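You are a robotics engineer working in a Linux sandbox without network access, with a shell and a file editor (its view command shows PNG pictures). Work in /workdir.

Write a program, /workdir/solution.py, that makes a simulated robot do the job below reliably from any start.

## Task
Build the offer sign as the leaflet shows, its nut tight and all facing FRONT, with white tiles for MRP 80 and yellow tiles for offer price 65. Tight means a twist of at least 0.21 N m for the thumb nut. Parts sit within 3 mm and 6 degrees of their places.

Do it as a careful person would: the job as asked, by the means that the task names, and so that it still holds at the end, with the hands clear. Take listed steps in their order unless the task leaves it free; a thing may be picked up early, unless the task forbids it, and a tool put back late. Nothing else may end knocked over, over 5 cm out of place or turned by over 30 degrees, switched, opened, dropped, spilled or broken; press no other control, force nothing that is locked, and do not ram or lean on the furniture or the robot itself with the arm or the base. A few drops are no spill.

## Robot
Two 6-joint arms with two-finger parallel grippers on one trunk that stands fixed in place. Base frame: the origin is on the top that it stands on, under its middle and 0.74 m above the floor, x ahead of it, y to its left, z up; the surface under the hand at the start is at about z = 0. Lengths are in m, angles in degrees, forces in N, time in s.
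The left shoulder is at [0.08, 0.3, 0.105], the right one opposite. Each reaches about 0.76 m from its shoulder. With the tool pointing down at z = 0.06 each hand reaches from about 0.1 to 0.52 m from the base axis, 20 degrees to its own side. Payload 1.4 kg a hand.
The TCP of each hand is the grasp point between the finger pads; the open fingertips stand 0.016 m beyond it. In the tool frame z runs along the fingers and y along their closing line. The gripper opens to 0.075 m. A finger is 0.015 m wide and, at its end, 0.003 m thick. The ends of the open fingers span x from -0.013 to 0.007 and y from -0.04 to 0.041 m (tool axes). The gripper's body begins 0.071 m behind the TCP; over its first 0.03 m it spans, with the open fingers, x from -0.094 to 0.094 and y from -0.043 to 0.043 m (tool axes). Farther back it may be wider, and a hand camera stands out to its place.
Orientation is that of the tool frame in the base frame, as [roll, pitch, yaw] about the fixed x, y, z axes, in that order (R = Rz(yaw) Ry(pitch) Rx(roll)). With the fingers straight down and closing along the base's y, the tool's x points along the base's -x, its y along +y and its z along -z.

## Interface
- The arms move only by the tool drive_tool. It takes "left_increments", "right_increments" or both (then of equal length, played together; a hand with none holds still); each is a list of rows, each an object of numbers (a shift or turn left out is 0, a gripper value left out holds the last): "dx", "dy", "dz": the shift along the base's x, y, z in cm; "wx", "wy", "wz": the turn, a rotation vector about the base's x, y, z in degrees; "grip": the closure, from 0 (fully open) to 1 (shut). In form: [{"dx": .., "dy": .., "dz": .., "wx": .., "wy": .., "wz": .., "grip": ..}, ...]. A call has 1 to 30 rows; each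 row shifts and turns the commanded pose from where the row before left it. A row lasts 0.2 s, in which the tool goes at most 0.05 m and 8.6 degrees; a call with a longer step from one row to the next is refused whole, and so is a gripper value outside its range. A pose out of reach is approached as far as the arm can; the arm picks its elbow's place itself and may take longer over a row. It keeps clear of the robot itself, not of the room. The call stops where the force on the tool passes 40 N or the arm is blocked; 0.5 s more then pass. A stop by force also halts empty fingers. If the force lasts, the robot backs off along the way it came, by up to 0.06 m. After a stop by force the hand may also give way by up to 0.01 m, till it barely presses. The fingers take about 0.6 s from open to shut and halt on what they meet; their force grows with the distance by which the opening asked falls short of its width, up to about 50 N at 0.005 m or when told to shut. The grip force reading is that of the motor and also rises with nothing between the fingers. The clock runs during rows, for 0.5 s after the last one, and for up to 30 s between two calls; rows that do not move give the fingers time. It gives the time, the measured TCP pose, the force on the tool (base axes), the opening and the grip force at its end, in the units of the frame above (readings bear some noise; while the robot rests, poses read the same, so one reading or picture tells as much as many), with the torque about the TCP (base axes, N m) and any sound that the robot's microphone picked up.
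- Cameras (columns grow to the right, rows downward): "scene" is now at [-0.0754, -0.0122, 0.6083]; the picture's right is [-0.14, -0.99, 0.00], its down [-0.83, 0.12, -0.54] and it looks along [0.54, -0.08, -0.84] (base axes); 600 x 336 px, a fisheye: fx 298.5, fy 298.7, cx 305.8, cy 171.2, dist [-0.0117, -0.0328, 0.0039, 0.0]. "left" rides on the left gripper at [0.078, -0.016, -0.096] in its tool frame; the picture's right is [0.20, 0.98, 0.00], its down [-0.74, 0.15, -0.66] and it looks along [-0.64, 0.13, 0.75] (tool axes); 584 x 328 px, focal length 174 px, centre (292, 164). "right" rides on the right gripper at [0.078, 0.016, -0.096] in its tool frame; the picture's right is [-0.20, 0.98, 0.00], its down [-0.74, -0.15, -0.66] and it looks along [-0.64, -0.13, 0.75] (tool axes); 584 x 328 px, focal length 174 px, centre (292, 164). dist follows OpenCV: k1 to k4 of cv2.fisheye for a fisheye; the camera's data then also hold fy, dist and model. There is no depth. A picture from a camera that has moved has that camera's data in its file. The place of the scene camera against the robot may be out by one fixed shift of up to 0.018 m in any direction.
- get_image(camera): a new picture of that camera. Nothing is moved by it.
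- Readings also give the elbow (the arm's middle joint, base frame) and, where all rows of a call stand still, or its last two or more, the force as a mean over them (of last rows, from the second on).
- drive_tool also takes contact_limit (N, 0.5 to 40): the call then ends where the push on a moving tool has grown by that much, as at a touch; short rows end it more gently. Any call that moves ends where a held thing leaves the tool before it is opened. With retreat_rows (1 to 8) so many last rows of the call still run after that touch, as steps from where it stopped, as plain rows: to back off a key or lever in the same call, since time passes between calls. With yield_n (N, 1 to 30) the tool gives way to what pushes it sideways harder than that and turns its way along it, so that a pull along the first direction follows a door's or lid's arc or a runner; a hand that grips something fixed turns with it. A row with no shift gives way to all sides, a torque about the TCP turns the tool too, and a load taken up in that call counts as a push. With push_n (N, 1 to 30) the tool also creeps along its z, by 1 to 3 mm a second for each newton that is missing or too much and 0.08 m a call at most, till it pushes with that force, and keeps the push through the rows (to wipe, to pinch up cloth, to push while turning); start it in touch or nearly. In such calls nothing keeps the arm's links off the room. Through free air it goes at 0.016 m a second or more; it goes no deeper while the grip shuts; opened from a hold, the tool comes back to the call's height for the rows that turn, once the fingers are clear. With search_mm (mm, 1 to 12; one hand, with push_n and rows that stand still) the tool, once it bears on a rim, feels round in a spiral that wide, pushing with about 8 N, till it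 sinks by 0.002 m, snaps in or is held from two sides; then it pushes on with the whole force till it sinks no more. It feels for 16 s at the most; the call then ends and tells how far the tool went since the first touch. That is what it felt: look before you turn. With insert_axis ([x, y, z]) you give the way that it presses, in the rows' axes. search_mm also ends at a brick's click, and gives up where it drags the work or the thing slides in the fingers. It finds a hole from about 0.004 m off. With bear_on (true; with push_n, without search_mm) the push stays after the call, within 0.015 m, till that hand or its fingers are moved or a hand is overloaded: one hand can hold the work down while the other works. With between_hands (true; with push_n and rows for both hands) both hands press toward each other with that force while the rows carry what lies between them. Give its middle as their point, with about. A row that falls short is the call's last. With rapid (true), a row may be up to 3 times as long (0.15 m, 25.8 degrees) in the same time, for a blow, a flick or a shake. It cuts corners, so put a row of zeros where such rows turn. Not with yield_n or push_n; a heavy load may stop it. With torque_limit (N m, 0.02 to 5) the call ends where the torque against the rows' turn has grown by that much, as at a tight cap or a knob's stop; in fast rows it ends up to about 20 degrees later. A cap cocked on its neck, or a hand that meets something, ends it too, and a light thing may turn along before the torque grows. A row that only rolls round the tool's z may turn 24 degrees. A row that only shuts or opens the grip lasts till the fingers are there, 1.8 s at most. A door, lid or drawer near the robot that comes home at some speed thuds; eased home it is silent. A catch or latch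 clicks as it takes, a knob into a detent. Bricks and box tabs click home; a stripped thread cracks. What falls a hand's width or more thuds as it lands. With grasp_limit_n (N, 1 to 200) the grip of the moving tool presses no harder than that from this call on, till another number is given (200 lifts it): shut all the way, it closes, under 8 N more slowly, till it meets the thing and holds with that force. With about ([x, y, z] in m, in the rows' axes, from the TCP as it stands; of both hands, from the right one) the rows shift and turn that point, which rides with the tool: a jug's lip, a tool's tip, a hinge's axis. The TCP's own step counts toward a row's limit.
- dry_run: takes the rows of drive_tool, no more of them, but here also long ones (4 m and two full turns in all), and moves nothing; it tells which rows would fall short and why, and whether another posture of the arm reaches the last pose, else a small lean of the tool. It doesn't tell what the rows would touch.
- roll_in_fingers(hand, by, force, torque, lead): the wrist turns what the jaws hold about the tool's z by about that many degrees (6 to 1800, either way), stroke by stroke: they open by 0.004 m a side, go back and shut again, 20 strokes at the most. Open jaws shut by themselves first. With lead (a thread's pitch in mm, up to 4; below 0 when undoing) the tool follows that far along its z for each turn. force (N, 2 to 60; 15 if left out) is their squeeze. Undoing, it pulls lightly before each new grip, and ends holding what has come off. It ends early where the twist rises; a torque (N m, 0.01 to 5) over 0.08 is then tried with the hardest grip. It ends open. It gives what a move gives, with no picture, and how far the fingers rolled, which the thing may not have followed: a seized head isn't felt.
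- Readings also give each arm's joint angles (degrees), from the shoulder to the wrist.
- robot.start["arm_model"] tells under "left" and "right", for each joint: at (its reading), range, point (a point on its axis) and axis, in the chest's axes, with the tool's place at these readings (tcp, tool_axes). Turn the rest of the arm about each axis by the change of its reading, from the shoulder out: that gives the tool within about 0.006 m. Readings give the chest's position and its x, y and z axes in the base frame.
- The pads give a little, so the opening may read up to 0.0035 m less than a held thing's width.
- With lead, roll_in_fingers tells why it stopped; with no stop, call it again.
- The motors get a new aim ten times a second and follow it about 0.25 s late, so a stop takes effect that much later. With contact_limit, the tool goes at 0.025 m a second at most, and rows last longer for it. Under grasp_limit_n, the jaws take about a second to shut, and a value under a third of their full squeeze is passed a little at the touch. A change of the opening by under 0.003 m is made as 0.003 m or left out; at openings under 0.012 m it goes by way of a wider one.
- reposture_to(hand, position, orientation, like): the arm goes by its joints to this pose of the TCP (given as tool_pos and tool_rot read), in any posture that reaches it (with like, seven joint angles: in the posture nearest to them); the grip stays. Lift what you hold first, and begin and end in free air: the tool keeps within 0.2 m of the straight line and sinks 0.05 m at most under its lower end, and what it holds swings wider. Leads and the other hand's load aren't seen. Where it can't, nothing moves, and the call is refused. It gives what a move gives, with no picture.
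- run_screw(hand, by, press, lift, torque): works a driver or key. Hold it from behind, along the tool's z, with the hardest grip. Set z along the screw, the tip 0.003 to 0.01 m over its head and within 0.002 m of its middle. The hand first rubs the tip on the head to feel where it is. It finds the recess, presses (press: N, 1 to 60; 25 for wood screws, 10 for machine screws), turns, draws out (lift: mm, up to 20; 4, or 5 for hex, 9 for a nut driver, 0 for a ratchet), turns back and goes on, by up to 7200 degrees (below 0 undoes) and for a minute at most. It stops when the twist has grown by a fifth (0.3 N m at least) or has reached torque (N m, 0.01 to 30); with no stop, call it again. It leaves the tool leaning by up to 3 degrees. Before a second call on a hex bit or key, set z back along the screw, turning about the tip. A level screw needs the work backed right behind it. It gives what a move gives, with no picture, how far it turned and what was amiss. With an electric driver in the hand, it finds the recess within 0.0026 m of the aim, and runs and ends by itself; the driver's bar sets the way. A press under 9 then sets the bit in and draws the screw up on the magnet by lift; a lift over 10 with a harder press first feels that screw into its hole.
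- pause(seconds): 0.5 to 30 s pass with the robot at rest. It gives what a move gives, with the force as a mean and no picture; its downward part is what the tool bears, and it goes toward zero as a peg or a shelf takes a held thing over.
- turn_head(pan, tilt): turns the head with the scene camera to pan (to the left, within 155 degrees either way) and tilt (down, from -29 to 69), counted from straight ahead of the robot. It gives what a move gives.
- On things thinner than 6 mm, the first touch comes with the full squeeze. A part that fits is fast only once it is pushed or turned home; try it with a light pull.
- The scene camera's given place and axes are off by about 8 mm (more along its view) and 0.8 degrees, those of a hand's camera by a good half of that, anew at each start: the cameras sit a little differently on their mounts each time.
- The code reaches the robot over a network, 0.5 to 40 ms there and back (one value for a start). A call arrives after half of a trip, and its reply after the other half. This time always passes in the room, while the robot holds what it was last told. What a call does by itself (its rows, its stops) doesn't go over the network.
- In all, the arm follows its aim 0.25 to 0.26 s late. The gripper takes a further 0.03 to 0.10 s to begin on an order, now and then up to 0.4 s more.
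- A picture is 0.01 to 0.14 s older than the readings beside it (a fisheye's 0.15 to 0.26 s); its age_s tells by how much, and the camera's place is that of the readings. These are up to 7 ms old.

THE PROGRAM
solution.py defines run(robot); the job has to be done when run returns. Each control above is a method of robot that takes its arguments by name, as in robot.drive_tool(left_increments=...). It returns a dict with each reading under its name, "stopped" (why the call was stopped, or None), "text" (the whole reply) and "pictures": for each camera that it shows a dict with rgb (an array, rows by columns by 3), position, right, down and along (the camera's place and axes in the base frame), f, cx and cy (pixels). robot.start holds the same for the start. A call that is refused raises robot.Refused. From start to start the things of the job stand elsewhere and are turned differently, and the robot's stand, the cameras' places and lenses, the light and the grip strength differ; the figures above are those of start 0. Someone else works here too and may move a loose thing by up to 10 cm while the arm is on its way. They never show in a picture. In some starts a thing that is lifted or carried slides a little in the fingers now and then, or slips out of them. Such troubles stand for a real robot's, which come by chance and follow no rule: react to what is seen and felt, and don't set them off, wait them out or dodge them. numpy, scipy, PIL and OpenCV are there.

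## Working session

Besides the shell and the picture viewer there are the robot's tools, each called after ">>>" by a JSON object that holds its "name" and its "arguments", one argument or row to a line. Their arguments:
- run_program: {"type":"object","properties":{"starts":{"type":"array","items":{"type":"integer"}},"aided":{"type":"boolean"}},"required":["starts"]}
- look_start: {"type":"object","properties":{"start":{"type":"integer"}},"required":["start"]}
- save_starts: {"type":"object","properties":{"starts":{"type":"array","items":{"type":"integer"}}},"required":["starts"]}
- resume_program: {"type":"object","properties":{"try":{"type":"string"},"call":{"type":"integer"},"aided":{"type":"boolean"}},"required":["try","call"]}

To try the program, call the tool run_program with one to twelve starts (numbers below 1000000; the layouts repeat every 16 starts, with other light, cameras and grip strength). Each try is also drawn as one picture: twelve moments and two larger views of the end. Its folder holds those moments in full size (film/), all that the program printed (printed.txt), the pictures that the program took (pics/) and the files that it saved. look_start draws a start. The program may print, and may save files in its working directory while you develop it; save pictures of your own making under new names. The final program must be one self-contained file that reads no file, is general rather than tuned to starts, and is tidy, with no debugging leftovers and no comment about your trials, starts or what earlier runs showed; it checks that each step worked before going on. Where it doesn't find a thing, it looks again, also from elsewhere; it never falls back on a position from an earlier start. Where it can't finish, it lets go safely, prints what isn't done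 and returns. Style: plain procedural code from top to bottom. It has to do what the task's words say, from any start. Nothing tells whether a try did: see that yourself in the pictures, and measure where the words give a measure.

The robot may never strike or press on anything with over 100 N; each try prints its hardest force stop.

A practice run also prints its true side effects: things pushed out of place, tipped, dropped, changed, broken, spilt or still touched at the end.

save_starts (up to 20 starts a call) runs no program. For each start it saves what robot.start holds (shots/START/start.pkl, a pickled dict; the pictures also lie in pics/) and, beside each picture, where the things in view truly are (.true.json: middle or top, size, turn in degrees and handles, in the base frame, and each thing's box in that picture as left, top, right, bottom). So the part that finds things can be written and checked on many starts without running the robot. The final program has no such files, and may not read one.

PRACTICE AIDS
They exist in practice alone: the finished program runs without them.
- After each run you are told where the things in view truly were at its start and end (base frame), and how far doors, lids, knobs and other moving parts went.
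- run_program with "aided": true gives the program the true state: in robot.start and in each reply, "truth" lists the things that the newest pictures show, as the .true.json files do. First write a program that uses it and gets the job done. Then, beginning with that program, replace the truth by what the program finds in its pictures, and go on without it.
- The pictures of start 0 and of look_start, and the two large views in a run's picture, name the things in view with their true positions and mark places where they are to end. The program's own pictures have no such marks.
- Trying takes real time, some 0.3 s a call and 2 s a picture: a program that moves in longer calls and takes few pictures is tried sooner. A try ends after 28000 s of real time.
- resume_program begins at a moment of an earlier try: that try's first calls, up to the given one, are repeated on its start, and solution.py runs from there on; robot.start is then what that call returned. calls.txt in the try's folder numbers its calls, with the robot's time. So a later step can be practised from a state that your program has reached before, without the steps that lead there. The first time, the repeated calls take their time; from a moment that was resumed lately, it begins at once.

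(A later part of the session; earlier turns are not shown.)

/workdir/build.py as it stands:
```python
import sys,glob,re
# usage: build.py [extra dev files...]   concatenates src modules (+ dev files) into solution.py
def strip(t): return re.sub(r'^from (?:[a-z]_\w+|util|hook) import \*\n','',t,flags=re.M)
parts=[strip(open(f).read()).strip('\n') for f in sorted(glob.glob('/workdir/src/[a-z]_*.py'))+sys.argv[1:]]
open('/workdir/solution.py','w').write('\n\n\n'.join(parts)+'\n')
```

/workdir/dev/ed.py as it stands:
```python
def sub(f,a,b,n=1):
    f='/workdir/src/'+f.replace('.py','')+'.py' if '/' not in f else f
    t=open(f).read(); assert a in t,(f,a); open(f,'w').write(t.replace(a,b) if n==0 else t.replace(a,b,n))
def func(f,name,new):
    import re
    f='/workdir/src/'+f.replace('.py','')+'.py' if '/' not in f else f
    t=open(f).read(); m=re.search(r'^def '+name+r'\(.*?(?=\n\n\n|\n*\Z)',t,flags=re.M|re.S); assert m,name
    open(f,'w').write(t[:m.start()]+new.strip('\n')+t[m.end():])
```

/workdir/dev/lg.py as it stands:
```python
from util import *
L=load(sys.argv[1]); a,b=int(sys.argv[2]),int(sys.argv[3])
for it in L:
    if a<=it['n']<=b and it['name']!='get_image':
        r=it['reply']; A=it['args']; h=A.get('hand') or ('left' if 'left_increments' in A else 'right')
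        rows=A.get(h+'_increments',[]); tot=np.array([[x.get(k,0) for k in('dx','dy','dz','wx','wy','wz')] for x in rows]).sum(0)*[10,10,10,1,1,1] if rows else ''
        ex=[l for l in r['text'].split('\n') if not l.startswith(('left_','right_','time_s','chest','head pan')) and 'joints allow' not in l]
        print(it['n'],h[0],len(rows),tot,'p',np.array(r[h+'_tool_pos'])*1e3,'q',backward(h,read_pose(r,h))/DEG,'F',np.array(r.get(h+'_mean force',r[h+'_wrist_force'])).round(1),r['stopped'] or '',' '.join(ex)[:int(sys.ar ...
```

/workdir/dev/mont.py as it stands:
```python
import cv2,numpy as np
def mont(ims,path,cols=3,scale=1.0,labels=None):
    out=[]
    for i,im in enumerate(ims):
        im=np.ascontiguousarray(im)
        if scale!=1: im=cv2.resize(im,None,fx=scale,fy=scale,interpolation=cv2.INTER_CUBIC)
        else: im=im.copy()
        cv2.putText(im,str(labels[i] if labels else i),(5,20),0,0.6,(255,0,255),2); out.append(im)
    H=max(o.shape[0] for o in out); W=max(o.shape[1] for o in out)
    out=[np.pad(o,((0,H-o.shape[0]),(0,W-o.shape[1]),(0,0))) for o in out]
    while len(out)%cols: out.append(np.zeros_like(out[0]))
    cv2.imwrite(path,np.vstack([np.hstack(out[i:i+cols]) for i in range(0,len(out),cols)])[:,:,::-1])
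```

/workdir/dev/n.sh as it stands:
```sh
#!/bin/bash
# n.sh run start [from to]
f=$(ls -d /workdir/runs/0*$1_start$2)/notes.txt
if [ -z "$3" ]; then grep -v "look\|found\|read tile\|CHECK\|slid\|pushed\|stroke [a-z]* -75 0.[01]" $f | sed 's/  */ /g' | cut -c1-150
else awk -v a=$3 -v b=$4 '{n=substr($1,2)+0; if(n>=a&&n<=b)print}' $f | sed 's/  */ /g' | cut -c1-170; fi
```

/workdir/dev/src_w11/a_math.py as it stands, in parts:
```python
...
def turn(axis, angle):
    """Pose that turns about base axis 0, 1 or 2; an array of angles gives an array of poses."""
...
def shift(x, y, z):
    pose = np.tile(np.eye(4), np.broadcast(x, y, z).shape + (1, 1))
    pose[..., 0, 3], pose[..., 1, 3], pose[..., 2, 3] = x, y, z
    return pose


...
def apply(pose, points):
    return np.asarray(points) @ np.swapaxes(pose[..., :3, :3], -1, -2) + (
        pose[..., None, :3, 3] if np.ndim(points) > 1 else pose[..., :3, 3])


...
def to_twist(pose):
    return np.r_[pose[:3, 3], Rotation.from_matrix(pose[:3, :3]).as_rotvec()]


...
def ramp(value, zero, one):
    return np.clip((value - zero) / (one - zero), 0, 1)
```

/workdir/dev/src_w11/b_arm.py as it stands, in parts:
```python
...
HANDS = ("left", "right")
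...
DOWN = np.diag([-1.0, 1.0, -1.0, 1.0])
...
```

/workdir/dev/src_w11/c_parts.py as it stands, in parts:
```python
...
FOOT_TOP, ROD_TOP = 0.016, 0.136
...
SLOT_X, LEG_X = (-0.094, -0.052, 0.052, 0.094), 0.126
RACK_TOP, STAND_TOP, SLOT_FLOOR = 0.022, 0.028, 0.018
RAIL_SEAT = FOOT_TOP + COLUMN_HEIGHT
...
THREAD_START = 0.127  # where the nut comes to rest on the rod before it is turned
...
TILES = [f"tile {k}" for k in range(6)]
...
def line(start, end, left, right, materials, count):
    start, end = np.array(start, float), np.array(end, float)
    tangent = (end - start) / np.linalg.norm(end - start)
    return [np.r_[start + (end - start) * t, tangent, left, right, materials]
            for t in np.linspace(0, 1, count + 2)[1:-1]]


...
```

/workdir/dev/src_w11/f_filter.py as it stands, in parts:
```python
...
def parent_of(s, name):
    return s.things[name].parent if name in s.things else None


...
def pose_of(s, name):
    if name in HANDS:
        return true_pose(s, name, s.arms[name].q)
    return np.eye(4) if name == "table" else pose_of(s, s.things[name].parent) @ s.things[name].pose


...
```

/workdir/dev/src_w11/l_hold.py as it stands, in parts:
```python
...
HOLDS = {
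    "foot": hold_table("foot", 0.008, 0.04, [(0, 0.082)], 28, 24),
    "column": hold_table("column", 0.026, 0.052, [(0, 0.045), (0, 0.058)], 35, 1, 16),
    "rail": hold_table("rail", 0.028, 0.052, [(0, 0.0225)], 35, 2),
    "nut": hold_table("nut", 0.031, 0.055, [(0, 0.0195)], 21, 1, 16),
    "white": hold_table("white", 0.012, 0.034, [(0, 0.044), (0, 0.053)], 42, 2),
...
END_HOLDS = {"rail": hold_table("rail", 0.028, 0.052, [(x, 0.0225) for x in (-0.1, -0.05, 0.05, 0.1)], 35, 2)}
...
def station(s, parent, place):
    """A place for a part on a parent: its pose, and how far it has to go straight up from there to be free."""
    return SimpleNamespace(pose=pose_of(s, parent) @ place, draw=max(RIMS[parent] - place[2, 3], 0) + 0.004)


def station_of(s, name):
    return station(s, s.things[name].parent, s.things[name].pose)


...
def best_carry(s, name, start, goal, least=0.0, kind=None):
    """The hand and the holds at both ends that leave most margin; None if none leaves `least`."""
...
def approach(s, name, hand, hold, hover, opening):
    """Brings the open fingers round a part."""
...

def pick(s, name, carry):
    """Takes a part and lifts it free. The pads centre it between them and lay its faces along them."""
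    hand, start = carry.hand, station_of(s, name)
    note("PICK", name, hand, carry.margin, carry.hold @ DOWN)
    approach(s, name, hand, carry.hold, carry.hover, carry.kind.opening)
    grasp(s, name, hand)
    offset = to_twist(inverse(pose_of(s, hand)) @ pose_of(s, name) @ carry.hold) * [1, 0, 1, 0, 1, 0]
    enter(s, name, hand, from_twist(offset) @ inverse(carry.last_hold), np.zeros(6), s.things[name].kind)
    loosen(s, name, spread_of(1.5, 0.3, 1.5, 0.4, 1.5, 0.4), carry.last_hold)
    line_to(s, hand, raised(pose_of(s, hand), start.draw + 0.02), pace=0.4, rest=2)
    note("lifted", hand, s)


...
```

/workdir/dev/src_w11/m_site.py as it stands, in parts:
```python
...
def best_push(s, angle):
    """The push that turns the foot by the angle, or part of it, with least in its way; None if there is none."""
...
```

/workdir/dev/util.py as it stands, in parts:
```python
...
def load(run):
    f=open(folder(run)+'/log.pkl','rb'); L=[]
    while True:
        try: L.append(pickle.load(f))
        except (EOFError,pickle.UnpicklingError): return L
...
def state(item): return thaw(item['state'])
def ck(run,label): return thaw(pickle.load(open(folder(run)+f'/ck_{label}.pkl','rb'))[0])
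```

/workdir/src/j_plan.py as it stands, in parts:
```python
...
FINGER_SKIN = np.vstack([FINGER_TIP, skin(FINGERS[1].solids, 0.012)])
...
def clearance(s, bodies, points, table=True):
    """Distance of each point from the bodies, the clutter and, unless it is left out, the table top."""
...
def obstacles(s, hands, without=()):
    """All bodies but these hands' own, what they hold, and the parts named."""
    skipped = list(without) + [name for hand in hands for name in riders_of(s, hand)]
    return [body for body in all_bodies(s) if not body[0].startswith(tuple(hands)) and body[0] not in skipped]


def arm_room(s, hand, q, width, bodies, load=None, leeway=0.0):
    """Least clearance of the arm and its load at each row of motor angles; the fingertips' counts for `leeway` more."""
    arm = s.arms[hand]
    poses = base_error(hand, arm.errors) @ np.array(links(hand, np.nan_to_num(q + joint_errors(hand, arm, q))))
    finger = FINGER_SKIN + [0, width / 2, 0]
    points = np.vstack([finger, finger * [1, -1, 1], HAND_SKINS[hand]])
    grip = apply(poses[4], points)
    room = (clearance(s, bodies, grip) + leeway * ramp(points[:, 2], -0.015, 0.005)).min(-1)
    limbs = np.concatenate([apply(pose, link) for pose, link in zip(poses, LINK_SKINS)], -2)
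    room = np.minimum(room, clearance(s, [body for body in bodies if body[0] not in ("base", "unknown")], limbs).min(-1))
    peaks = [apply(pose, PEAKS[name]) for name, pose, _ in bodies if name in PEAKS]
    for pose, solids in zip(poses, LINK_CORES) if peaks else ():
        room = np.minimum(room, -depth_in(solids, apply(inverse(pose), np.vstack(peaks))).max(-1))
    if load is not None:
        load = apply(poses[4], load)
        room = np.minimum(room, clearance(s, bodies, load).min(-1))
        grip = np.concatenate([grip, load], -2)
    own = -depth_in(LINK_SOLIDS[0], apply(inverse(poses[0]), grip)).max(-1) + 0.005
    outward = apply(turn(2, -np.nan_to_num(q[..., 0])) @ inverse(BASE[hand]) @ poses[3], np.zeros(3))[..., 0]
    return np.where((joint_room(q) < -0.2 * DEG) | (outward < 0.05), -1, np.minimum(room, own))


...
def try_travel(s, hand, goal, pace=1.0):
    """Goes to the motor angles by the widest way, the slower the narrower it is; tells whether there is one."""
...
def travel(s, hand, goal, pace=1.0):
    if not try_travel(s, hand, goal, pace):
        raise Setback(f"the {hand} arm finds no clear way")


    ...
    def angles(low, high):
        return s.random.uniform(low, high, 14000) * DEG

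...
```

```bash
cd /workdir/dev && cp -r ../src src_w12 && python - <<'E'
from ed import *
sub('l_hold','''def pick(s, name, carry):''','''def best_opening(s, tool, widest):
    """The opening that keeps the fingers off both a part and its neighbours."""
    def worth(opening):
        finger = FINGER_SKIN + [0, opening / 2, 0]
        points = apply(tool, np.vstack([finger, finger * [1, -1, 1]]))
        return min(clearance(s, obstacles(s, HANDS), points, table=False).min(), 0.008) + 0.1 * opening

    return max(widest - 0.004 * np.arange(4), key=worth)


def pick(s, name, carry):''')
sub('l_hold','''    approach(s, name, hand, carry.hold, carry.hover, carry.kind.opening)
''','''    approach(s, name, hand, carry.hold, carry.hover, best_opening(s, start.pose @ carry.hold, carry.kind.opening))
''')
E
cat > t33.py <<'E'
from util import *
L=load('36/89')
s=state([x for x in L if x['n']==157][0])
print('rail case',best_opening(s,pose_of(s,'rail')@shift(0,0,0.0225)@turn(2,np.pi)@DOWN,0.052))
for r in ['36/82','36/83','36/84','36/85','36/86','36/88']:
    s=ck(r,'step3'); out=[]
    for name in TILES+['header']:
        k=HOLDS[s.things[name].kind]
        out.append(sorted({round(1e3*best_opening(s,pose_of(s,name)@h,k.opening)) for h in k.holds[::5,0]}))
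    s=ck(r,'step0')
    for name in ['rail','nut','column']:
        k=HOLDS[name]; out.append(sorted({round(1e3*best_opening(s,pose_of(s,name)@h,k.opening)) for h in k.holds[::3,0]}))
    print(r,out)
E
python t33.py; ./n.sh 36 92 | grep -B3 -A3 SETB; python lg.py 36/89 388 400 200
```

```text
rail case 0.052
36/82 [[34], [34], [34], [34], [34], [34], [40], [52], [43], [52]]
36/83 [[34], [34], [34], [34], [34], [34], [40], [52], [47], [52]]
36/84 [[34], [34], [34], [34], [34], [34], [40], [52], [55], [52]]
36/85 [[34], [34], [34], [34], [34], [34], [40], [52], [55], [52]]
36/86 [[26, 34], [34], [34], [22, 34], [34], [34], [40], [40, 44, 48, 52], [55], [52]]
36/88 [[22, 26, 34], [34], [34], [34], [34], [34], [40], [52], [43], [52]]
#809 777s placed tile 3 [-0.2 0. 0. -0.1 -0.3 -0.1] err [-10.8 1.3 -0.2 0.3]
#814 780s PICK header left 0.973 [ 0. 0. 108. 0. -21. 0.]
#827 786s lifted left F=[-6.6 1.7 -5.3] T=[0.0, -0.09, -0.02] w=7.4
#827 792s SETBACK the left arm finds no clear way 
#853 818s lined header [ 0.8 -0.6 1.8 0. 0.2 -0. ] err [-10.3 0.3 -0.2 0.2]
#856 820s lined header [ 0.5 -0.3 1.2 0.1 0.3 -0. ] err [-10.4 0.7 -0.9 0.2]
#857 821s dip left [ 0.2 -0. -9.7 1.6 2.9 -0. ] F=[-1.6 2.1 0.6] T=[-0.13, -0.21, -0.05] w=7.4
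389 l 0  p [ 88.6  80.5 254.4] q [-64.21 -23.36  97.41  81.17  36.92  59.05] F [-0.6  0.8  0.1]  
390 l 30 [255.47 385.53  52.13  -7.01  -2.83 161.  ] p [340.7 460.1 300.2] q [30.05 -9.61 80.24 65.17  0.74  0.25] F [-3.7 -2.7 -6.9]  
391 r 0  p [ 191.8 -107.4  159.3] q [ 58.22  -1.47  97.79  81.03  -1.49 -19.86] F [-0.3  0.  -0.9]  
392 r 21 [ 147.73 -358.28  158.65   19.76  -37.78 -107.44] p [ 339.5 -461.5  303.9] q [-29.89  -9.6   79.49  65.51   0.28   0.08] F [ 0.4  0.3 -3. ]  
394 l 1 [0 0 0 0 0 0] p [340.8 460.6 301.1] q [30.17 -9.63 80.14 65.09  0.86  0.27] F [-3.2 -2.4 -6. ]  
396 l 1 [0 0 0 0 0 0] p [341.2 461.  301.8] q [30.17 -9.53 79.94 65.09  0.79  0.19] F [-2.9 -1.8 -5.3]  
397 l 0  p [341.5 460.5 302.1] q [30.14 -9.49 79.82 65.17  0.94  0.24] F [-0.3 -0.3 -1.2]  
398 l 30 [  22.87 -187.49  -68.57   27.95   24.08  -73.45] p [367.1 272.7 241.1] q [-14.23  -7.67  89.05  69.28  -7.06  40.83] F [0.7 0.5 3. ]  
399 l 30 [ -85.46 -170.72  -46.16   32.67    8.33  -80.68] p [280.2  99.9 194.2] q [-59.24  -5.29  98.78  74.51 -15.66  82.63] F [1.  0.6 2.3]  
400 l 29 [ -75.1   -57.12 -110.07   13.93   -0.7   -37.31] p [200.7  44.1  81.7] q [-80.74  -1.77 122.3   56.1  -20.15 102.1 ] F [-0.5  0.4  3.2]  
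```

```bash
cd /workdir/dev && cat > t33.py <<'E'
from util import *
def rooms(s,tool,w):
    finger = FINGER_SKIN + [0, w / 2, 0]
    points = apply(tool, np.vstack([finger, finger * [1, -1, 1]]))
    t=copy.copy(s); t.clutter=None
    r={b[0]:round(1e3*clearance(t,[b],points,table=False).min(),1) for b in obstacles(s,HANDS)}
    r['clutter']=round(1e3*clearance(s,[],points,table=False).min(),1)
    return {k:v for k,v in r.items() if v<15}
L=load('36/89')
for n in (157,159,180,182,202,204):
    s=state([x for x in L if x['n']==n][0])
    print(n,[rooms(s,pose_of(s,'rail')@shift(0,0,0.0225)@turn(2,np.pi)@DOWN,w) for w in (0.052,0.044)])
for r in ['36/82','36/83','36/88']:
    s=ck(r,'step0'); k=HOLDS['nut']
    print(r,[rooms(s,pose_of(s,'nut')@k.holds[3,0],w) for w in (0.055,0.043)])
print(FINGER_SKIN.round(4)[:12]*1e3)
E
python t33.py; cat ../src/d_hand.py
```

```text
157 [{'rail': np.float64(12.0), 'rack': np.float64(0.5), 'tile 3': np.float64(13.5)}, {'rail': np.float64(8.0), 'rack': np.float64(0.6), 'tile 3': np.float64(13.5)}]
159 [{'rail': np.float64(12.0), 'rack': np.float64(0.4), 'tile 3': np.float64(13.3)}, {'rail': np.float64(8.0), 'rack': np.float64(0.4), 'tile 3': np.float64(13.3)}]
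180 [{'rail': np.float64(12.0), 'rack': np.float64(0.3), 'tile 3': np.float64(13.2)}, {'rail': np.float64(8.0), 'rack': np.float64(0.4), 'tile 3': np.float64(13.2)}]
182 [{'rail': np.float64(12.0), 'rack': np.float64(0.3), 'tile 3': np.float64(13.2)}, {'rail': np.float64(8.0), 'rack': np.float64(0.3), 'tile 3': np.float64(13.2)}]
202 [{'rail': np.float64(12.0), 'rack': np.float64(0.3), 'tile 3': np.float64(13.1)}, {'rail': np.float64(8.0), 'rack': np.float64(0.3), 'tile 3': np.float64(13.1)}]
204 [{'rail': np.float64(12.0), 'rack': np.float64(0.3), 'tile 3': np.float64(13.1)}, {'rail': np.float64(8.0), 'rack': np.float64(0.3), 'tile 3': np.float64(13.1)}]
36/82 [{'nut': np.float64(11.8), 'column': np.float64(-1.8)}, {'nut': np.float64(5.9), 'column': np.float64(2.1)}]
36/83 [{'stand': np.float64(10.0), 'header': np.float64(5.5), 'nut': np.float64(11.8)}, {'stand': np.float64(14.0), 'header': np.float64(11.5), 'nut': np.float64(5.9)}]
36/88 [{'stand': np.float64(10.0), 'header': np.float64(1.2), 'nut': np.float64(11.8)}, {'stand': np.float64(14.0), 'header': np.float64(7.2), 'nut': np.float64(5.9)}]
[[  7.    0.   16. ]
 [  7.    3.   16. ]
 [ -7.    0.   16. ]
 [ -7.    3.   16. ]
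 [  7.    0.   16. ]
 [ -7.    0.   16. ]
 [  7.5   0.  -13. ]
 [-31.    0.  -13. ]
 [  9.    0.  -68. ]
 [  9.   29.  -68. ]
 [-80.    0.  -68. ]
 [-80.   29.  -68. ]]
from c_parts import *
# ---------------------------------------------------------------- the robot's own shape

OPEN = 0.075
# A finger is a tapering plate; its corners are given in the tool's frame with its pad on y = 0.
FINGER_OUTER = np.array([[6.85, 3, 11], [7.36, 6.98, -13.2], [7.48, 22.6, -51]]) * MM
FINGER_FAR = np.array([[-5.69, -0.56, 13.9], [-52.4, 2.06, -39]]) * MM
FINGER_TIP = np.array([[7, 0, 16], [7, 3, 16], [-7, 0, 16], [-7, 3, 16]]) * MM
FINGER_WAIST = np.array([[7.5, 0, -13], [7.5, 7, -13], [-31, 0, -13], [-31, 7, -13]]) * MM
FINGER_ROOT = np.array([[9, 0, -68], [9, 29, -68], [-80, 0, -68], [-80, 29, -68]]) * MM
BODY = solid([[x, y, z] for x in (-0.094, 0.008) for y in (-0.05, 0.05) for z in (-0.066, -0.1)])
LINK_SOLIDS = ([box(0, 0.075, 0.085, -0.045, 0.3)], [box(0.125, 0.31, 0.07, 0.0, 0.095)],
               [box(0, 0.07, 0.07, -0.07, 0.035), box(0.027, 0.122, 0.066, -0.107, -0.04)],
               [cylinder(0.034, -0.07, 0.02)])
MOUNTINGS = [("pole", np.eye(4), [cylinder(0.056, 0, 0.05)]), ("scene camera", np.eye(4), [box(-0.005, 0.07, 0.07, 0, 0.5)])]
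MOUNTINGS += [("base", BASE[hand], [cylinder(0.06, -0.105, 0), box(0, 0.08, 0.21, -0.105, -0.095)]) for hand in HANDS]


def camera_solids(hand):
    """The hand's camera and the stalk that it sits on."""
    middle = np.array([0.083, -0.017 * SIDE[hand], -0.102])
    cube = np.array([[x, y, z] for x in (-1, 1) for y in (-1, 1) for z in (-1, 1)])
    return [solid(middle + 0.02 * cube), solid(np.vstack([middle + 0.007 * cube, [-0.02, 0, -0.125] + 0.007 * cube]))]


def finger_model(side):
    """The finger on that side of the tool's y, with the edges that the hand's own camera sees."""
    flip, dark, edges = np.array([1, side, 1]), (DARK, DARK), []
    for a, b, left, right, count in ((FINGER_OUTER[1], FINGER_OUTER[0], X, Y + 0.2 * Z, 8),
                                     (FINGER_OUTER[2], FINGER_OUTER[1], X, Y + 0.4 * Z, 16),
                                     (FINGER_FAR[0], FINGER_FAR[1], -Y, Z - X, 20)):
        start, end = (a, b)[::side]
        edges += line(start * flip, end * flip, left * flip, right * flip, dark, count)
    halves = ((FINGER_TIP, FINGER_WAIST), (FINGER_WAIST, FINGER_ROOT))
    return model(edges, [solid(np.vstack(half) * flip) for half in halves], creases=False)


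FINGERS = {side: finger_model(side) for side in (-1, 1)}
CAMERA_SOLIDS = {hand: camera_solids(hand) for hand in HANDS}
```

```bash
cd /workdir/dev && cp src_w12/l_hold.py ../src/l_hold.py && python - <<'E'
from ed import *
sub('j_plan','''    """Least clearance of the arm and its load at each row of motor angles; the fingertips' counts for `leeway` more."""''',
'''    """Least clearance of the arm and its load at each row of motor angles.

    With a leeway, the fingertips count as that much farther from what is under them, and a little from the rest.
    """''')
sub('j_plan','''    grip = apply(poses[4], points)
    room = (clearance(s, bodies, grip) + leeway * ramp(points[:, 2], -0.015, 0.005)).min(-1)
''','''    grip, credit = apply(poses[4], points), leeway * ramp(points[:, 2], -0.015, 0.005)
    room = (clearance(s, bodies, grip + np.outer(0.7 * credit, Z)) + 0.3 * credit).min(-1)
''')
E
cat > t34.py <<'E'
from util import *
import util
new=arm_room
src=open('/workdir/dev/src_w12/j_plan.py').read()
m=re.search(r'^def arm_room\(.*?(?=\n\n\n)',src,flags=re.M|re.S).group(0)
exec(m,util.__dict__); old=util.arm_room
def both(f):
    out=[]
    for g in (old,new):
        util.arm_room=g; out.append(f())
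    return out
L=load('36/89'); s=state([x for x in L if x['n']==157][0])
for c in both(lambda:best_carry(s,'rail',station_of(s,'rail'),station_of(s,'rail'))): print(c.hand,round(c.margin,2),(to_twist(c.hold@DOWN)*U).round())
for r in sorted(glob.glob('/workdir/runs/036_start*'))+sorted(glob.glob('/workdir/runs/035_start*'))[:6]:
    r=r.split('/')[-1].replace('_start','/'); line=[]
    try: e=ck(r,'step7')
    except Exception: continue
    tiles=sorted([n for n in TILES if parent_of(e,n)=='rail'],key=lambda n:e.things[n].pose[0,3])
    steps=[("column", "foot", shift(0, 0, FOOT_TOP)), ("rail", "foot", shift(0, 0, RAIL_SEAT)),("nut", "foot", shift(0, 0, THREAD_START))]
    steps += [(name, "rail", shift(x, 0, SLOT_FLOOR)) for name, x in zip(tiles, SLOT_X)]+[("header", "rail", shift(0, 0, SLOT_FLOOR))]
    for k,(name,parent,seat) in enumerate(steps):
        s=ck(r,f'step{k}')
        if k==0: s.things['foot'].pose=ck(r,'step1').things['foot'].pose
        a,b=[c.margin if c else -1 for c in both(lambda:best_carry(s,name,station_of(s,name),station(s,parent,seat)))]
        if abs(a-b)>0.05: line.append(f'{name}:{a:.2f}->{b:.2f}')
    s=ck(r,'step0'); s.site=ck(r,'step1').site
    for ang in (-0.7,0.7):
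        def f():
            s.random=np.random.default_rng(0); return best_push(s,ang)[0]
        a,b=[c.worth if c else -9 for c in both(f)]
        if abs(a-b)>0.05: line.append(f'push:{a:.2f}->{b:.2f}')
    print(r,*line,flush=True)
E
time python t34.py
```

```text
right 0.79 [  0.   0.  22.   0.   0. 180.]
right 0.01 [  0.   0.  22.   0.   0. 180.]
036/69
036/75
036/82
036/83
036/84 tile 0:0.90->0.98 tile 3:1.00->0.87
036/85 tile 0:1.00->0.95
036/86
036/88 tile 3:0.88->0.94
036/89 nut:1.00->0.43
036/90
036/91
036/92
035/54
035/69
035/71
035/74
035/76 tile 0:0.93->1.00
real	1m15.468s
user	2m4.147s
sys	0m1.525s
```

```bash
cd /workdir/dev && python - <<'E'
from ed import *
sub('j_plan','''    if not try_travel(s, hand, goal, pace):
''','''    if not any(try_travel(s, hand, goal, pace) for _ in range(3)):
''')
E
cat > t33.py <<'E'
from util import *
L=load('36/89'); s=state([x for x in L if x['n']==157][0])
st=station_of(s,'rail'); c=best_carry(s,'rail',st,st,0.1,END_HOLDS['rail']); print(c.hand,c.margin,(to_twist(c.hold@DOWN)*U).round())
E
python t33.py; cat drop.py; cat ../src/k_seek.py
```

```text
right 1.0 [-50.   0.  22.   0.   0. 180.]
DROPS={'column':2,'rail':2,'nut':1}
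_call=Spy.__getattr__
def _dropping(self,name):
    call=_call(self,name)
    if name!='drive_tool': return call
    def drive_tool(**k):
        s=self.s
        for hand in HANDS:
            load=held_by(s,hand); rows=k.get(hand+'_increments')
            if rows and load and DROPS.get(load,0)>0 and getattr(self,'carrying',False):
                z=s.reading[hand+'_tool_pos'][2]+np.cumsum([r.get('dz',0) for r in rows])/100
                low=skin_of(s,load)[:,2].min()+z-s.reading[hand+'_tool_pos'][2]
                at=np.flatnonzero(low>self.height)
                if len(at):
                    DROPS[load]-=1; i=at[0]; rows=[dict(r) for r in rows[:i+3]]; rows[i]['grip']=float(1-(s.arms[hand].width+0.005)/OPEN)
                    call(**{hand+'_increments':rows}); r=call(**{hand+'_increments':[{'grip':1.0}]})
                    t=[x for x in self.robot.get_image(camera='scene').get('truth',[]) if TN.get(x['name'])==load]
                    note('DROPPED',load,'from',round(low[i],3),'tool',r[hand+'_tool_pos'],[(x['centre'],x['yaw']) for x in t])
                    return {**r,'stopped':'the held thing left the tool'}
        return call(**k)
    return drive_tool
Spy.__getattr__=_dropping
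_carry_to=carry_to
def carry_to(s,name,pose):
    s.robot.carrying=True; s.robot.height=np.random.default_rng().uniform(0.045,0.1)
    try: _carry_to(s,name,pose)
    finally: s.robot.carrying=False
def tighten_nut(s): raise SystemExit
_run=run
def run(robot):
    try: _run(robot)
    except SystemExit: pass
from j_plan import *
# ---------------------------------------------------------------- keeping track of the table

OVERVIEWS = np.array([[-50, -10, 97, 83, 0, 0], [-20, -8, 93, 82, 15, 35]]) * DEG  # postures of the left arm


def differs(a, b, distance, angle):
    return np.linalg.norm((a - b)[:3, 3]) > distance or abs(wrap(yaw_of(a) - yaw_of(b))) > angle


def catch_up(s, pic, name):
    """Seeks a loose part near its last place, and enters it anew if it has been moved; tells whether it has."""
    fit = find(s, pic, name, pose_of(s, name))
    if fit is None or likeness(s, pic, name, fit) < 0.6:
        return False
    move = inverse(pose_of(s, name)) @ pose_of(s, pic.camera) @ fit.view
    turned = {"foot": np.abs(yaw_of(move)), "rail": np.abs(wrap(2 * yaw_of(move))) / 2}.get(name, 0)
    if np.linalg.norm(move[:3, 3]) < 0.007 and turned < 3 * DEG:
        return False
    enter_found(s, pic, name, fit)
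    note("moved", name, move)
    return True


def in_doubt(name, fit):
    return fit is not None and (fit.share < (0.5 if name in ROUND else 0.7) or name == "rail" and fit.lengthwise < 0.4)


def look(s, camera):
    """Takes a picture into the estimate; gives it, with the fits of the parts and the names of those that have moved."""
    pic = prepare(s, camera, s.robot.get_image(camera=camera)["pictures"][camera])
    if camera in HANDS and s.arms[camera].width > 0.03 and not held_by(s, camera):
        fit_fingers(s, pic, camera)
    pic.fits = fit_together(s, pic, camera) if camera in HANDS else fit_picture(s, pic, ("rack", "stand") + LOOSE)
    pic.doubtful = [name for name in LOOSE if parent_of(s, name) == "table" and in_doubt(name, pic.fits[name])]
    pic.moved = [name for name in pic.doubtful if camera == "scene" and catch_up(s, pic, name)]
    pic.fits.update(fit_picture(s, pic, pic.moved))
    note(s, pic)
    return pic


def find_missing(s, pic):
    for name in ("rack", "stand") + LOOSE:
        fit = None if name in s.things else find(s, pic, name, s.last_seen.get(name))
        if fit is not None:
            enter_found(s, pic, name, fit)
            note("found", name, round(likeness(s, pic, name, fit), 2), s)


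def check_table(s):
    """Looks over the whole table with both arms out of the way."""
    park(s, *HANDS)
    pic = look(s, "scene")
    find_missing(s, pic)
    map_clutter(s, pic)


def inspect(s, spots, weigh, keep_clear=()):
    """Looks at the spots with the hand that sees them best; gives the picture."""
    park(s, *HANDS)
    hand = go_to_view(s, HANDS, spots, weigh, keep_clear)
    if hand is None:
        raise Setback("no hand gets a view")
    return look(s, hand)


def make_sure(s, name):
    """Finds a small part anew from close by; what was taken for it from afar may be something else."""
    points = skin_of(s, name)
    pic, pose = inspect(s, points, from_above), s.things.pop(name).pose
    fit = find(s, pic, name, pose)
    if fit is None:
        s.lookalikes.append(points.mean(0))
    else:
        enter_found(s, pic, name, fit)


def locate(s, *names):
    """Makes sure that the parts' places are known; what the head doesn't see, the hands search for."""
    check_table(s)
    patches = [np.array([x, y, 0]) for x in (0.13, 0.3, 0.47) for y in (0, -0.18, 0.18, -0.38, 0.38)]
    unknown = [("unknown", np.eye(4), [box(0.3, 1, 1.4, 0, 0.11)])]
    for name in names:
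        near = s.last_seen.get(name, shift(0.2, 0, 0))[:3, 3]
        for patch in sorted(patches, key=lambda patch: np.linalg.norm(patch - near)):
            if name not in s.things:
                find_missing(s, inspect(s, patch + np.c_[rectangle(0, 0, 0.14, 0.14), np.zeros(4)], from_above, unknown))
            if name in s.things and lies(pose_of(s, name)):
                make_sure(s, name)
            if name in s.things:
                break
        else:
            raise Setback(f"the {name} is nowhere to be seen")


def from_above(sight):
    return -sight[:, 2]


def from_aside(sight):
    return np.hypot(sight[:, 0], sight[:, 1])


def rouse(s):
    """Lifts the arms out of the head's view and finds the parts from there."""
    for hand in HANDS:
        follow_freely(s, hand, [np.array([0, 5, 70, 65, 0, 0]) * DEG, PARKED[hand]])
    s.robot.turn_head(pan=0, tilt=60)
    picture = s.robot.get_image(camera="scene")["pictures"]["scene"]
    enter(s, "scene camera", "table", given_eye(picture), spread_of(10, 10, 14, 0.8, 0.8, 0.8))
    pic = prepare(s, "scene", picture)
    find_missing(s, pic)
    fit_picture(s, pic, ("rack", "stand") + LOOSE)
    map_clutter(s, pic)


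def survey(s):
    """Gets to know each arm's errors from a few looks of its own, and makes sure of all parts."""
    shown = set()
    for hand in HANDS:
        park(s, OTHER[hand])
        for posture in OVERVIEWS:
            if try_travel(s, hand, posture * np.array([SIDE[hand], 1, 1, 1, SIDE[hand], SIDE[hand]])):
                pic = look(s, hand)
                shown |= {name for name in pic.fits if fits_well(pic.fits[name])}
                find_missing(s, pic)
                map_clutter(s, look(s, "scene"))
    locate(s, "rack", "stand", *LOOSE)
    for name in ROUND:
        if name not in shown and not fits_well(inspect(s, skin_of(s, name), from_above).fits[name]):
            s.lookalikes.append(s.things.pop(name).pose[:3, 3])
            raise Setback(f"what was taken for the {name} is something else")


# ---------------------------------------------------------------- reading the print

# The tiles' digits as 12 rows of 8 dots, a byte a row.
GLYPHS = {digit: np.unpackbits(np.frombuffer(bytes.fromhex(dots), np.uint8)) for digit, dots in (
    ("0", "3c7e666666666666667e7e3c"), ("3", "3c7e66660e1c0e06667e7e3c"), ("5", "7e7e60607e7e0606667e7e3c"),
    ("6", "3c7e6660607e7e66667e7e3c"), ("7", "7e7e0e0e0c1c183838383870"), ("8", "3c7e66667e3c7e66667e7e3c"))}


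def face_points(x, y, z):
    return np.stack(np.meshgrid(x, y, z), -1).transpose(2, 0, 1, 3).reshape(-1, 3)


def colours_at(s, pic, name, points):
    """Colours of points on a part, and which of them show."""
    points = apply(relative(s, name, pic.camera)[0], points)
    return sample(pic.rgb, project(pic, points[None]))[0], unhidden(pic, all_bodies(s), name, pose_of(s, pic.camera), points)


def read_tiles(s, wanted):
    """Reads the digits in the rack; gives the names of the tiles with the wanted colours and digits."""
    dots, tiles = face_points((np.arange(8) - 3.5) * 0.00275, -0.006, 0.0565 - np.arange(12) * 0.003), {}
    for _ in range(3):
        unread, inward = [name for name in TILES if name not in tiles.values()], pose_of(s, "rack")[:3, 1]
        spots = np.vstack([apply(pose_of(s, name), dots[[0, 7, -8, -1]]) for name in unread or TILES])
        pic = inspect(s, spots, lambda sight: np.maximum(sight @ inward, 0))
        for name in unread:
            colours, shows = colours_at(s, pic, name, dots)
            if shows.mean() > 0.75:
                match, digit = max((-np.corrcoef(colours[shows, 1], glyph[shows])[0, 1], digit) for digit, glyph in GLYPHS.items())
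                note("read", name, digit, match)
                if match > 0.7:
                    tiles[s.things[name].kind, digit] = name
        if all(tile in tiles for tile in wanted):
            return [tiles[tile] for tile in wanted]
    raise Setback("the digits can't be read")


def check_rail_front(s):
    """Looks at a long side of the rail: only its front bears white lettering."""
    across = pose_of(s, "rail")[:3, 1]
    spots = apply(pose_of(s, "rail"), face_points(np.linspace(-0.11, 0.11, 6), (-0.014, 0.014), 0.017))
    pic = inspect(s, spots, lambda sight: np.abs(sight @ across))
    side, pale = np.sign(inverse(relative(s, "rail", pic.camera)[0])[1, 3]), []
    for x in (np.r_[-0.086:-0.06:0.002, 0.036:0.11:0.002], np.r_[-0.125:-0.095:0.004, -0.05:0.025:0.004]):
        colours, shows = colours_at(s, pic, "rail", face_points(-side * x, side * 0.014, np.r_[0.011:0.024:0.002]))
        pale.append((colours[shows, 1] > 0.55 * colours[shows, 0]).mean() if shows.mean() > 0.3 else np.nan)
    lettering, plain = pale
    note("rail front", side, lettering, plain)
    if not (fits_well(pic.fits["rail"]) and plain < 0.08 and (lettering < 0.05 or lettering > 0.2)):
        raise Setback("the rail's lettering can't be made out")
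    if (lettering > 0.2) != (side < 0):
        turn_round(s, "rail")
    s.rail_checked = True
```

```bash
cd /workdir && cat src/h_find.py
```

```text
from g_fit import *
# ---------------------------------------------------------------- finding things on the table

CELL = 0.003
GRID = np.stack(np.meshgrid(np.arange(-0.06, 0.69, CELL), np.arange(-0.63, 0.63, CELL), indexing="ij"), -1)
TOPS = {"foot": FOOT_TOP, "rail": 0.026, "rack": RACK_TOP, "stand": STAND_TOP, "nut": 0.012,
        "column": COLUMN_HEIGHT, "lying column": 0.022}
LOOSE, ROUND = ("foot", "rail", "nut", "column"), ("nut", "column")
IN_HOLDER = {"rack": spread_of(0.4, 0.4, 0.2, 1, 0.3, 0.7), "stand": spread_of(0.7, 0.7, 0.2, 2.5, 0.1, 0.3)}
LEAST_LIKENESS = {"nut": 0.72}


def lies(pose):
    return abs(pose[2, 2]) < 0.7


def on_table(pose):
    """The nearest pose in which a part stands on the table, or in which the column lies on it."""
    if lies(pose):
        return shift(*apply(pose, COLUMN_HEIGHT / 2 * Z)[:2], 0) @ turn(2, np.arctan2(pose[1, 2], pose[0, 2])) @ LYING
    return shift(*pose[:2, 3], 0) @ turn(2, yaw_of(pose))


def table_spread(name, pose, distance, angle):
    """Spread of a part that may be off along the table top by so many millimetres and degrees."""
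    up = np.abs(pose[2, :3]) > 0.7
    return spread_of(*np.where(up, 0.1, distance), *np.where(up, angle * (lies(pose) or name not in ROUND), 0.05))


def pattern(name, x, y):
    """Where each material speaks for the part, or against it, in a view from above."""
    def within(width, depth, at_x=0.0, at_y=0.0):
        return 1.0 * ((np.abs(x - at_x) < width / 2) & (np.abs(y - at_y) < depth / 2))

    def between(inner, outer):
        return 1.0 * ((np.hypot(x, y) >= inner) & (np.hypot(x, y) < outer))

    if name == "foot":
        label = within(0.09, 0.02, 0, -0.038)
        return {DARK: 2 * within(0.158, 0.108) - within(0.19, 0.14) - label, YELLOW: 3 * label}
    if name == "rail":
        return {RED: 1.5 * within(0.276, 0.03) - 0.5 * within(0.31, 0.05)}
    if name == "rack":
        return {WOOD: 1.6 * within(0.165, 0.115) - 0.6 * within(0.19, 0.14)}
    if name == "stand":
        return {WOOD: 1.5 * within(0.3, 0.04) - 0.5 * within(0.33, 0.06)}
    if name == "lying column":
        return {PALE: 1.6 * within(0.07, 0.02) - 0.6 * within(0.095, 0.048)}
    if name == "nut":
        return {DARK: between(0, 0.015) - 0.5 * between(0.02, 0.028)}
    return {PALE: between(0.006, 0.012) - 0.3 * between(0.016, 0.023), DARK: 6 * between(0, 0.0035) - between(0.007, 0.012)}


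def top_view(pic, eye, bodies, height):
    """The material maps on a level plane, and where that plane shows."""
    points = apply(inverse(eye), np.concatenate([GRID, np.full(GRID.shape[:2] + (1,), height)], -1))
    pixels = project(pic, points)
    coarse = points[::2, ::2]
    shows = unhidden(pic, bodies, None, eye, coarse.reshape(-1, 3)).reshape(coarse.shape[:2])
    maps = np.concatenate([sample(pic.maps[..., :4], pixels), sample(pic.maps[..., 4:], pixels)], -1)
    return maps, np.kron(shows, np.ones((2, 2), bool))[:GRID.shape[0], :GRID.shape[1]]


def candidates(pic, eye, bodies, name, allowed):
    """The poses on the table at which the picture looks most like the part."""
    maps, shows = top_view(pic, eye, bodies, TOPS[name])
    half = 10 if name in ROUND else 56
    spots = np.stack(np.meshgrid(*[np.arange(-half, half + 1) * CELL] * 2, [0], indexing="ij"), -1)[:, :, 0]
    yaws = [0] if name in ROUND else np.arange(0, 360 if name == "foot" else 180, 5) * DEG
    scores = np.zeros((len(yaws),) + GRID.shape[:2], np.float32)
    for score, yaw in zip(scores, yaws):
        local = apply(turn(2, -yaw), spots)
        for material, weights in pattern(name, local[..., 0], local[..., 1]).items():
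            score += cv2.filter2D(maps[..., material] * shows, -1, weights, borderType=cv2.BORDER_CONSTANT)
    best, poses = scores.max(0) * allowed, []
    while len(poses) < (8 if name in ROUND else 3) and best.max() > 3:
        at = np.unravel_index(best.argmax(), best.shape)
        poses.append(shift(*GRID[at], 0) @ turn(2, yaws[scores[:, at[0], at[1]].argmax()]))
        best[np.linalg.norm(GRID - GRID[at], axis=-1) < 0.025] = 0
    return [pose for pose in poses
            if all(depth_in(solids, apply(inverse(place) @ pose, 0.008 * Z)) < -0.008 for _, place, solids in bodies)]


def depth_in(solids, points):
    """How deep each point lies inside the solids; negative outside, by no more than its distance."""
    return np.max([-(points @ body.planes[:, :3].T + body.planes[:, 3]).max(-1) for body in solids], 0)


def find(s, pic, name, near=None):
    """The best fit of a part on the table, anywhere or near its last pose; None if the picture shows none."""
    eye, best, best_score = pose_of(s, pic.camera), None, LEAST_LIKENESS.get(name, 0.5)
    bodies = [body for body in all_bodies(s) if body[0] not in riders_of(s, name) + [name]]
    allowed = (np.abs(GRID - [0.33, 0]) < [0.29, 0.5]).all(-1)
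    if near is not None:
        allowed &= np.linalg.norm(GRID - near[:2, 3], axis=-1) < 0.16 + 2 * near[2, 3]
    for middle in s.lookalikes if pic.camera == "scene camera" else ():
        allowed &= np.linalg.norm(GRID - middle[:2], axis=-1) > 0.025
    poses = candidates(pic, eye, bodies, name, allowed)
    if name == "rack":
        poses += [pose @ turn(2, np.pi) for pose in poses]
    if name == "column" and near is not None:
        x, y, yaw = s.random.normal(0, [0.005, 0.002, 3 * DEG], (20, 3)).T  # its sheen has edges of its own
        tries = shift(x, y, 0) @ turn(2, yaw + np.arange(20) * np.pi) @ LYING
        poses += [pose @ step for pose in candidates(pic, eye, bodies, "lying column", allowed) for step in tries]
    rise = eye[2, :3] @ slope_of(s, pic.camera)[:3]
    for pose in poses:
        view = inverse(eye) @ pose
        along_sight = np.r_[inverse(view)[:3, 3] / eye[2, 3] * np.sqrt(rise @ s.cov @ rise), 0, 0, 0]
        cov = np.diag(table_spread(name, pose, 6, 3) ** 2) + np.outer(along_sight, along_sight)
        fit = fit_part(pic, bodies, name, AS_FOUND[name], eye, view, cov)
        if fits_well(fit) and likeness(s, pic, name, fit) > best_score:
            best, best_score = fit, likeness(s, pic, name, fit)
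    return best


def enter_found(s, pic, name, fit):
    pose = on_table(pose_of(s, pic.camera) @ fit.view)
    enter(s, name, "table", pose, table_spread(name, pose, 60, 20))
    rough = np.linalg.inv(np.eye(6) + np.diag(spread_of(2, 2, 4, 2, 2, 1) ** 2) @ fit.weight)
    observe(s, name, pic.camera, fit.measured, fit.weight @ rough)
    if name == "rail":
        s.rail_checked = False
    if name == "stand" and pose[1, 1] < 0:
        turn_round(s, name)
    for rider, kind, place in RIDERS.get(name, ()):
        enter(s, rider, name, shift(*place), IN_HOLDER[name], kind)


def tints(colours):
    """Brightness, blueness and greenness of colours given relative to the table top's, and which are unlike it."""
    light = colours.mean(-1) + 1e-3
    blue, green = (colours[..., 2] - colours[..., 0]) / light, np.abs(colours[..., 1] / light - 1)
    return light, blue, green, (np.abs(blue) > 0.16) | (green > 0.07) | (light < 0.4)


def likeness(s, pic, name, fit):
    """How well a fit shows that the part is there. Small parts must have bare table round them, the column a dark bore."""
    def colours(image, points):
        return sample(image, project(pic, apply(fit.view, points)[None]))[0]

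    def shows(points):
        return unhidden(pic, bodies, None, eye, apply(fit.view, points))

    worth = fit.share * (name == "column" or min(1, fit.found.sum() / 25))
    spokes, eye = apply(turn(2, np.arange(24) * 15 * DEG), X), pose_of(s, pic.camera)
    bodies = [body for body in all_bodies(s) if body[0] != name] + [(name, eye @ fit.view, MODELS[name].solids)]
    if lies(eye @ fit.view):
        back, ring = (apply(inverse(LYING), spokes * size + 0.02 * Z) for size in ([0.028, 0.004, 0], [0.052, 0.028, 0]))
        inside, outside = colours(pic.maps[..., PALE], back), colours(pic.maps[..., PALE], ring) * shows(ring)
        return worth * (0.5 + 0.5 * fit.lengthwise) * ramp(np.percentile(inside, 30) - np.percentile(outside, 85), 0, 0.4)
    if name in ROUND:
        ring = np.vstack([0.023 * spokes, 0.031 * spokes])
        unlike = tints(colours(pic.rgb, ring) / pic.table)[-1][shows(ring)]
        worth *= ramp(unlike.sum() / (len(unlike) + 3), 0.65, 0.25)
    if name == "column":
        light = colours(pic.rgb, np.vstack([np.zeros(3), 0.009 * spokes]) + COLUMN_HEIGHT * Z).sum(1) / pic.table.sum()
        rim = np.sort(light[1:])[2]
        worth *= ramp(rim - light[0], 0.1, 0.3) * ramp(rim, 0.4, 0.55)
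    return worth


def map_clutter(s, pic):
    """Distance field of all that stands about and is no part of the job: pale cards lean back, the rest is cartons."""
    eye = pose_of(s, pic.camera)
    light, blue, green, tinted = tints(cv2.GaussianBlur(pic.rgb, (0, 0), 1) / pic.table)
    cards = (blue > 0.06) & (blue < 0.3) & (green < 0.04) & (light > 0.65)
    cards = ndimage.grey_closing(ndimage.binary_opening(cards, np.ones((4, 4))).astype(np.float32), 25)
    points = apply(inverse(eye), np.concatenate([GRID[::2, ::2], 0 * GRID[::2, ::2, :1]], -1))
    pixels = project(pic, points)
    tall = [body for body in all_bodies(s) if body[0] not in LOOSE or parent_of(s, body[0]) != "table"]
    shows, renewed = (ndimage.grey_erosion(unhidden(pic, bodies, None, eye, points.reshape(-1, 3)).reshape(points.shape[:2]), 5)
                      for bodies in (all_bodies(s), tall))
    taken = sample(np.maximum(ndimage.grey_closing(tinted.astype(np.float32), 3), cards), pixels) > 0.5
    taken = ndimage.grey_opening(taken & shows, 3)
    leaning = np.minimum(2.8 * 2 * CELL * (ndimage.distance_transform_edt(taken) + 0.5), 0.28)
    heights = taken * np.where(ndimage.binary_dilation(sample(cards, pixels) > 0.5, iterations=2), leaning, 0.09)
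    s.heights, s.seen = np.where(renewed, heights, s.heights), s.seen | renewed
    s.clutter = 2 * CELL * (ndimage.distance_transform_edt(s.heights[..., None] <= np.arange(60) * 2 * CELL) - 0.5)
```

```bash
cd /workdir && python build.py dev/hook.py dev/drop.py && python -c "import solution"
```

```text
(no output)
```

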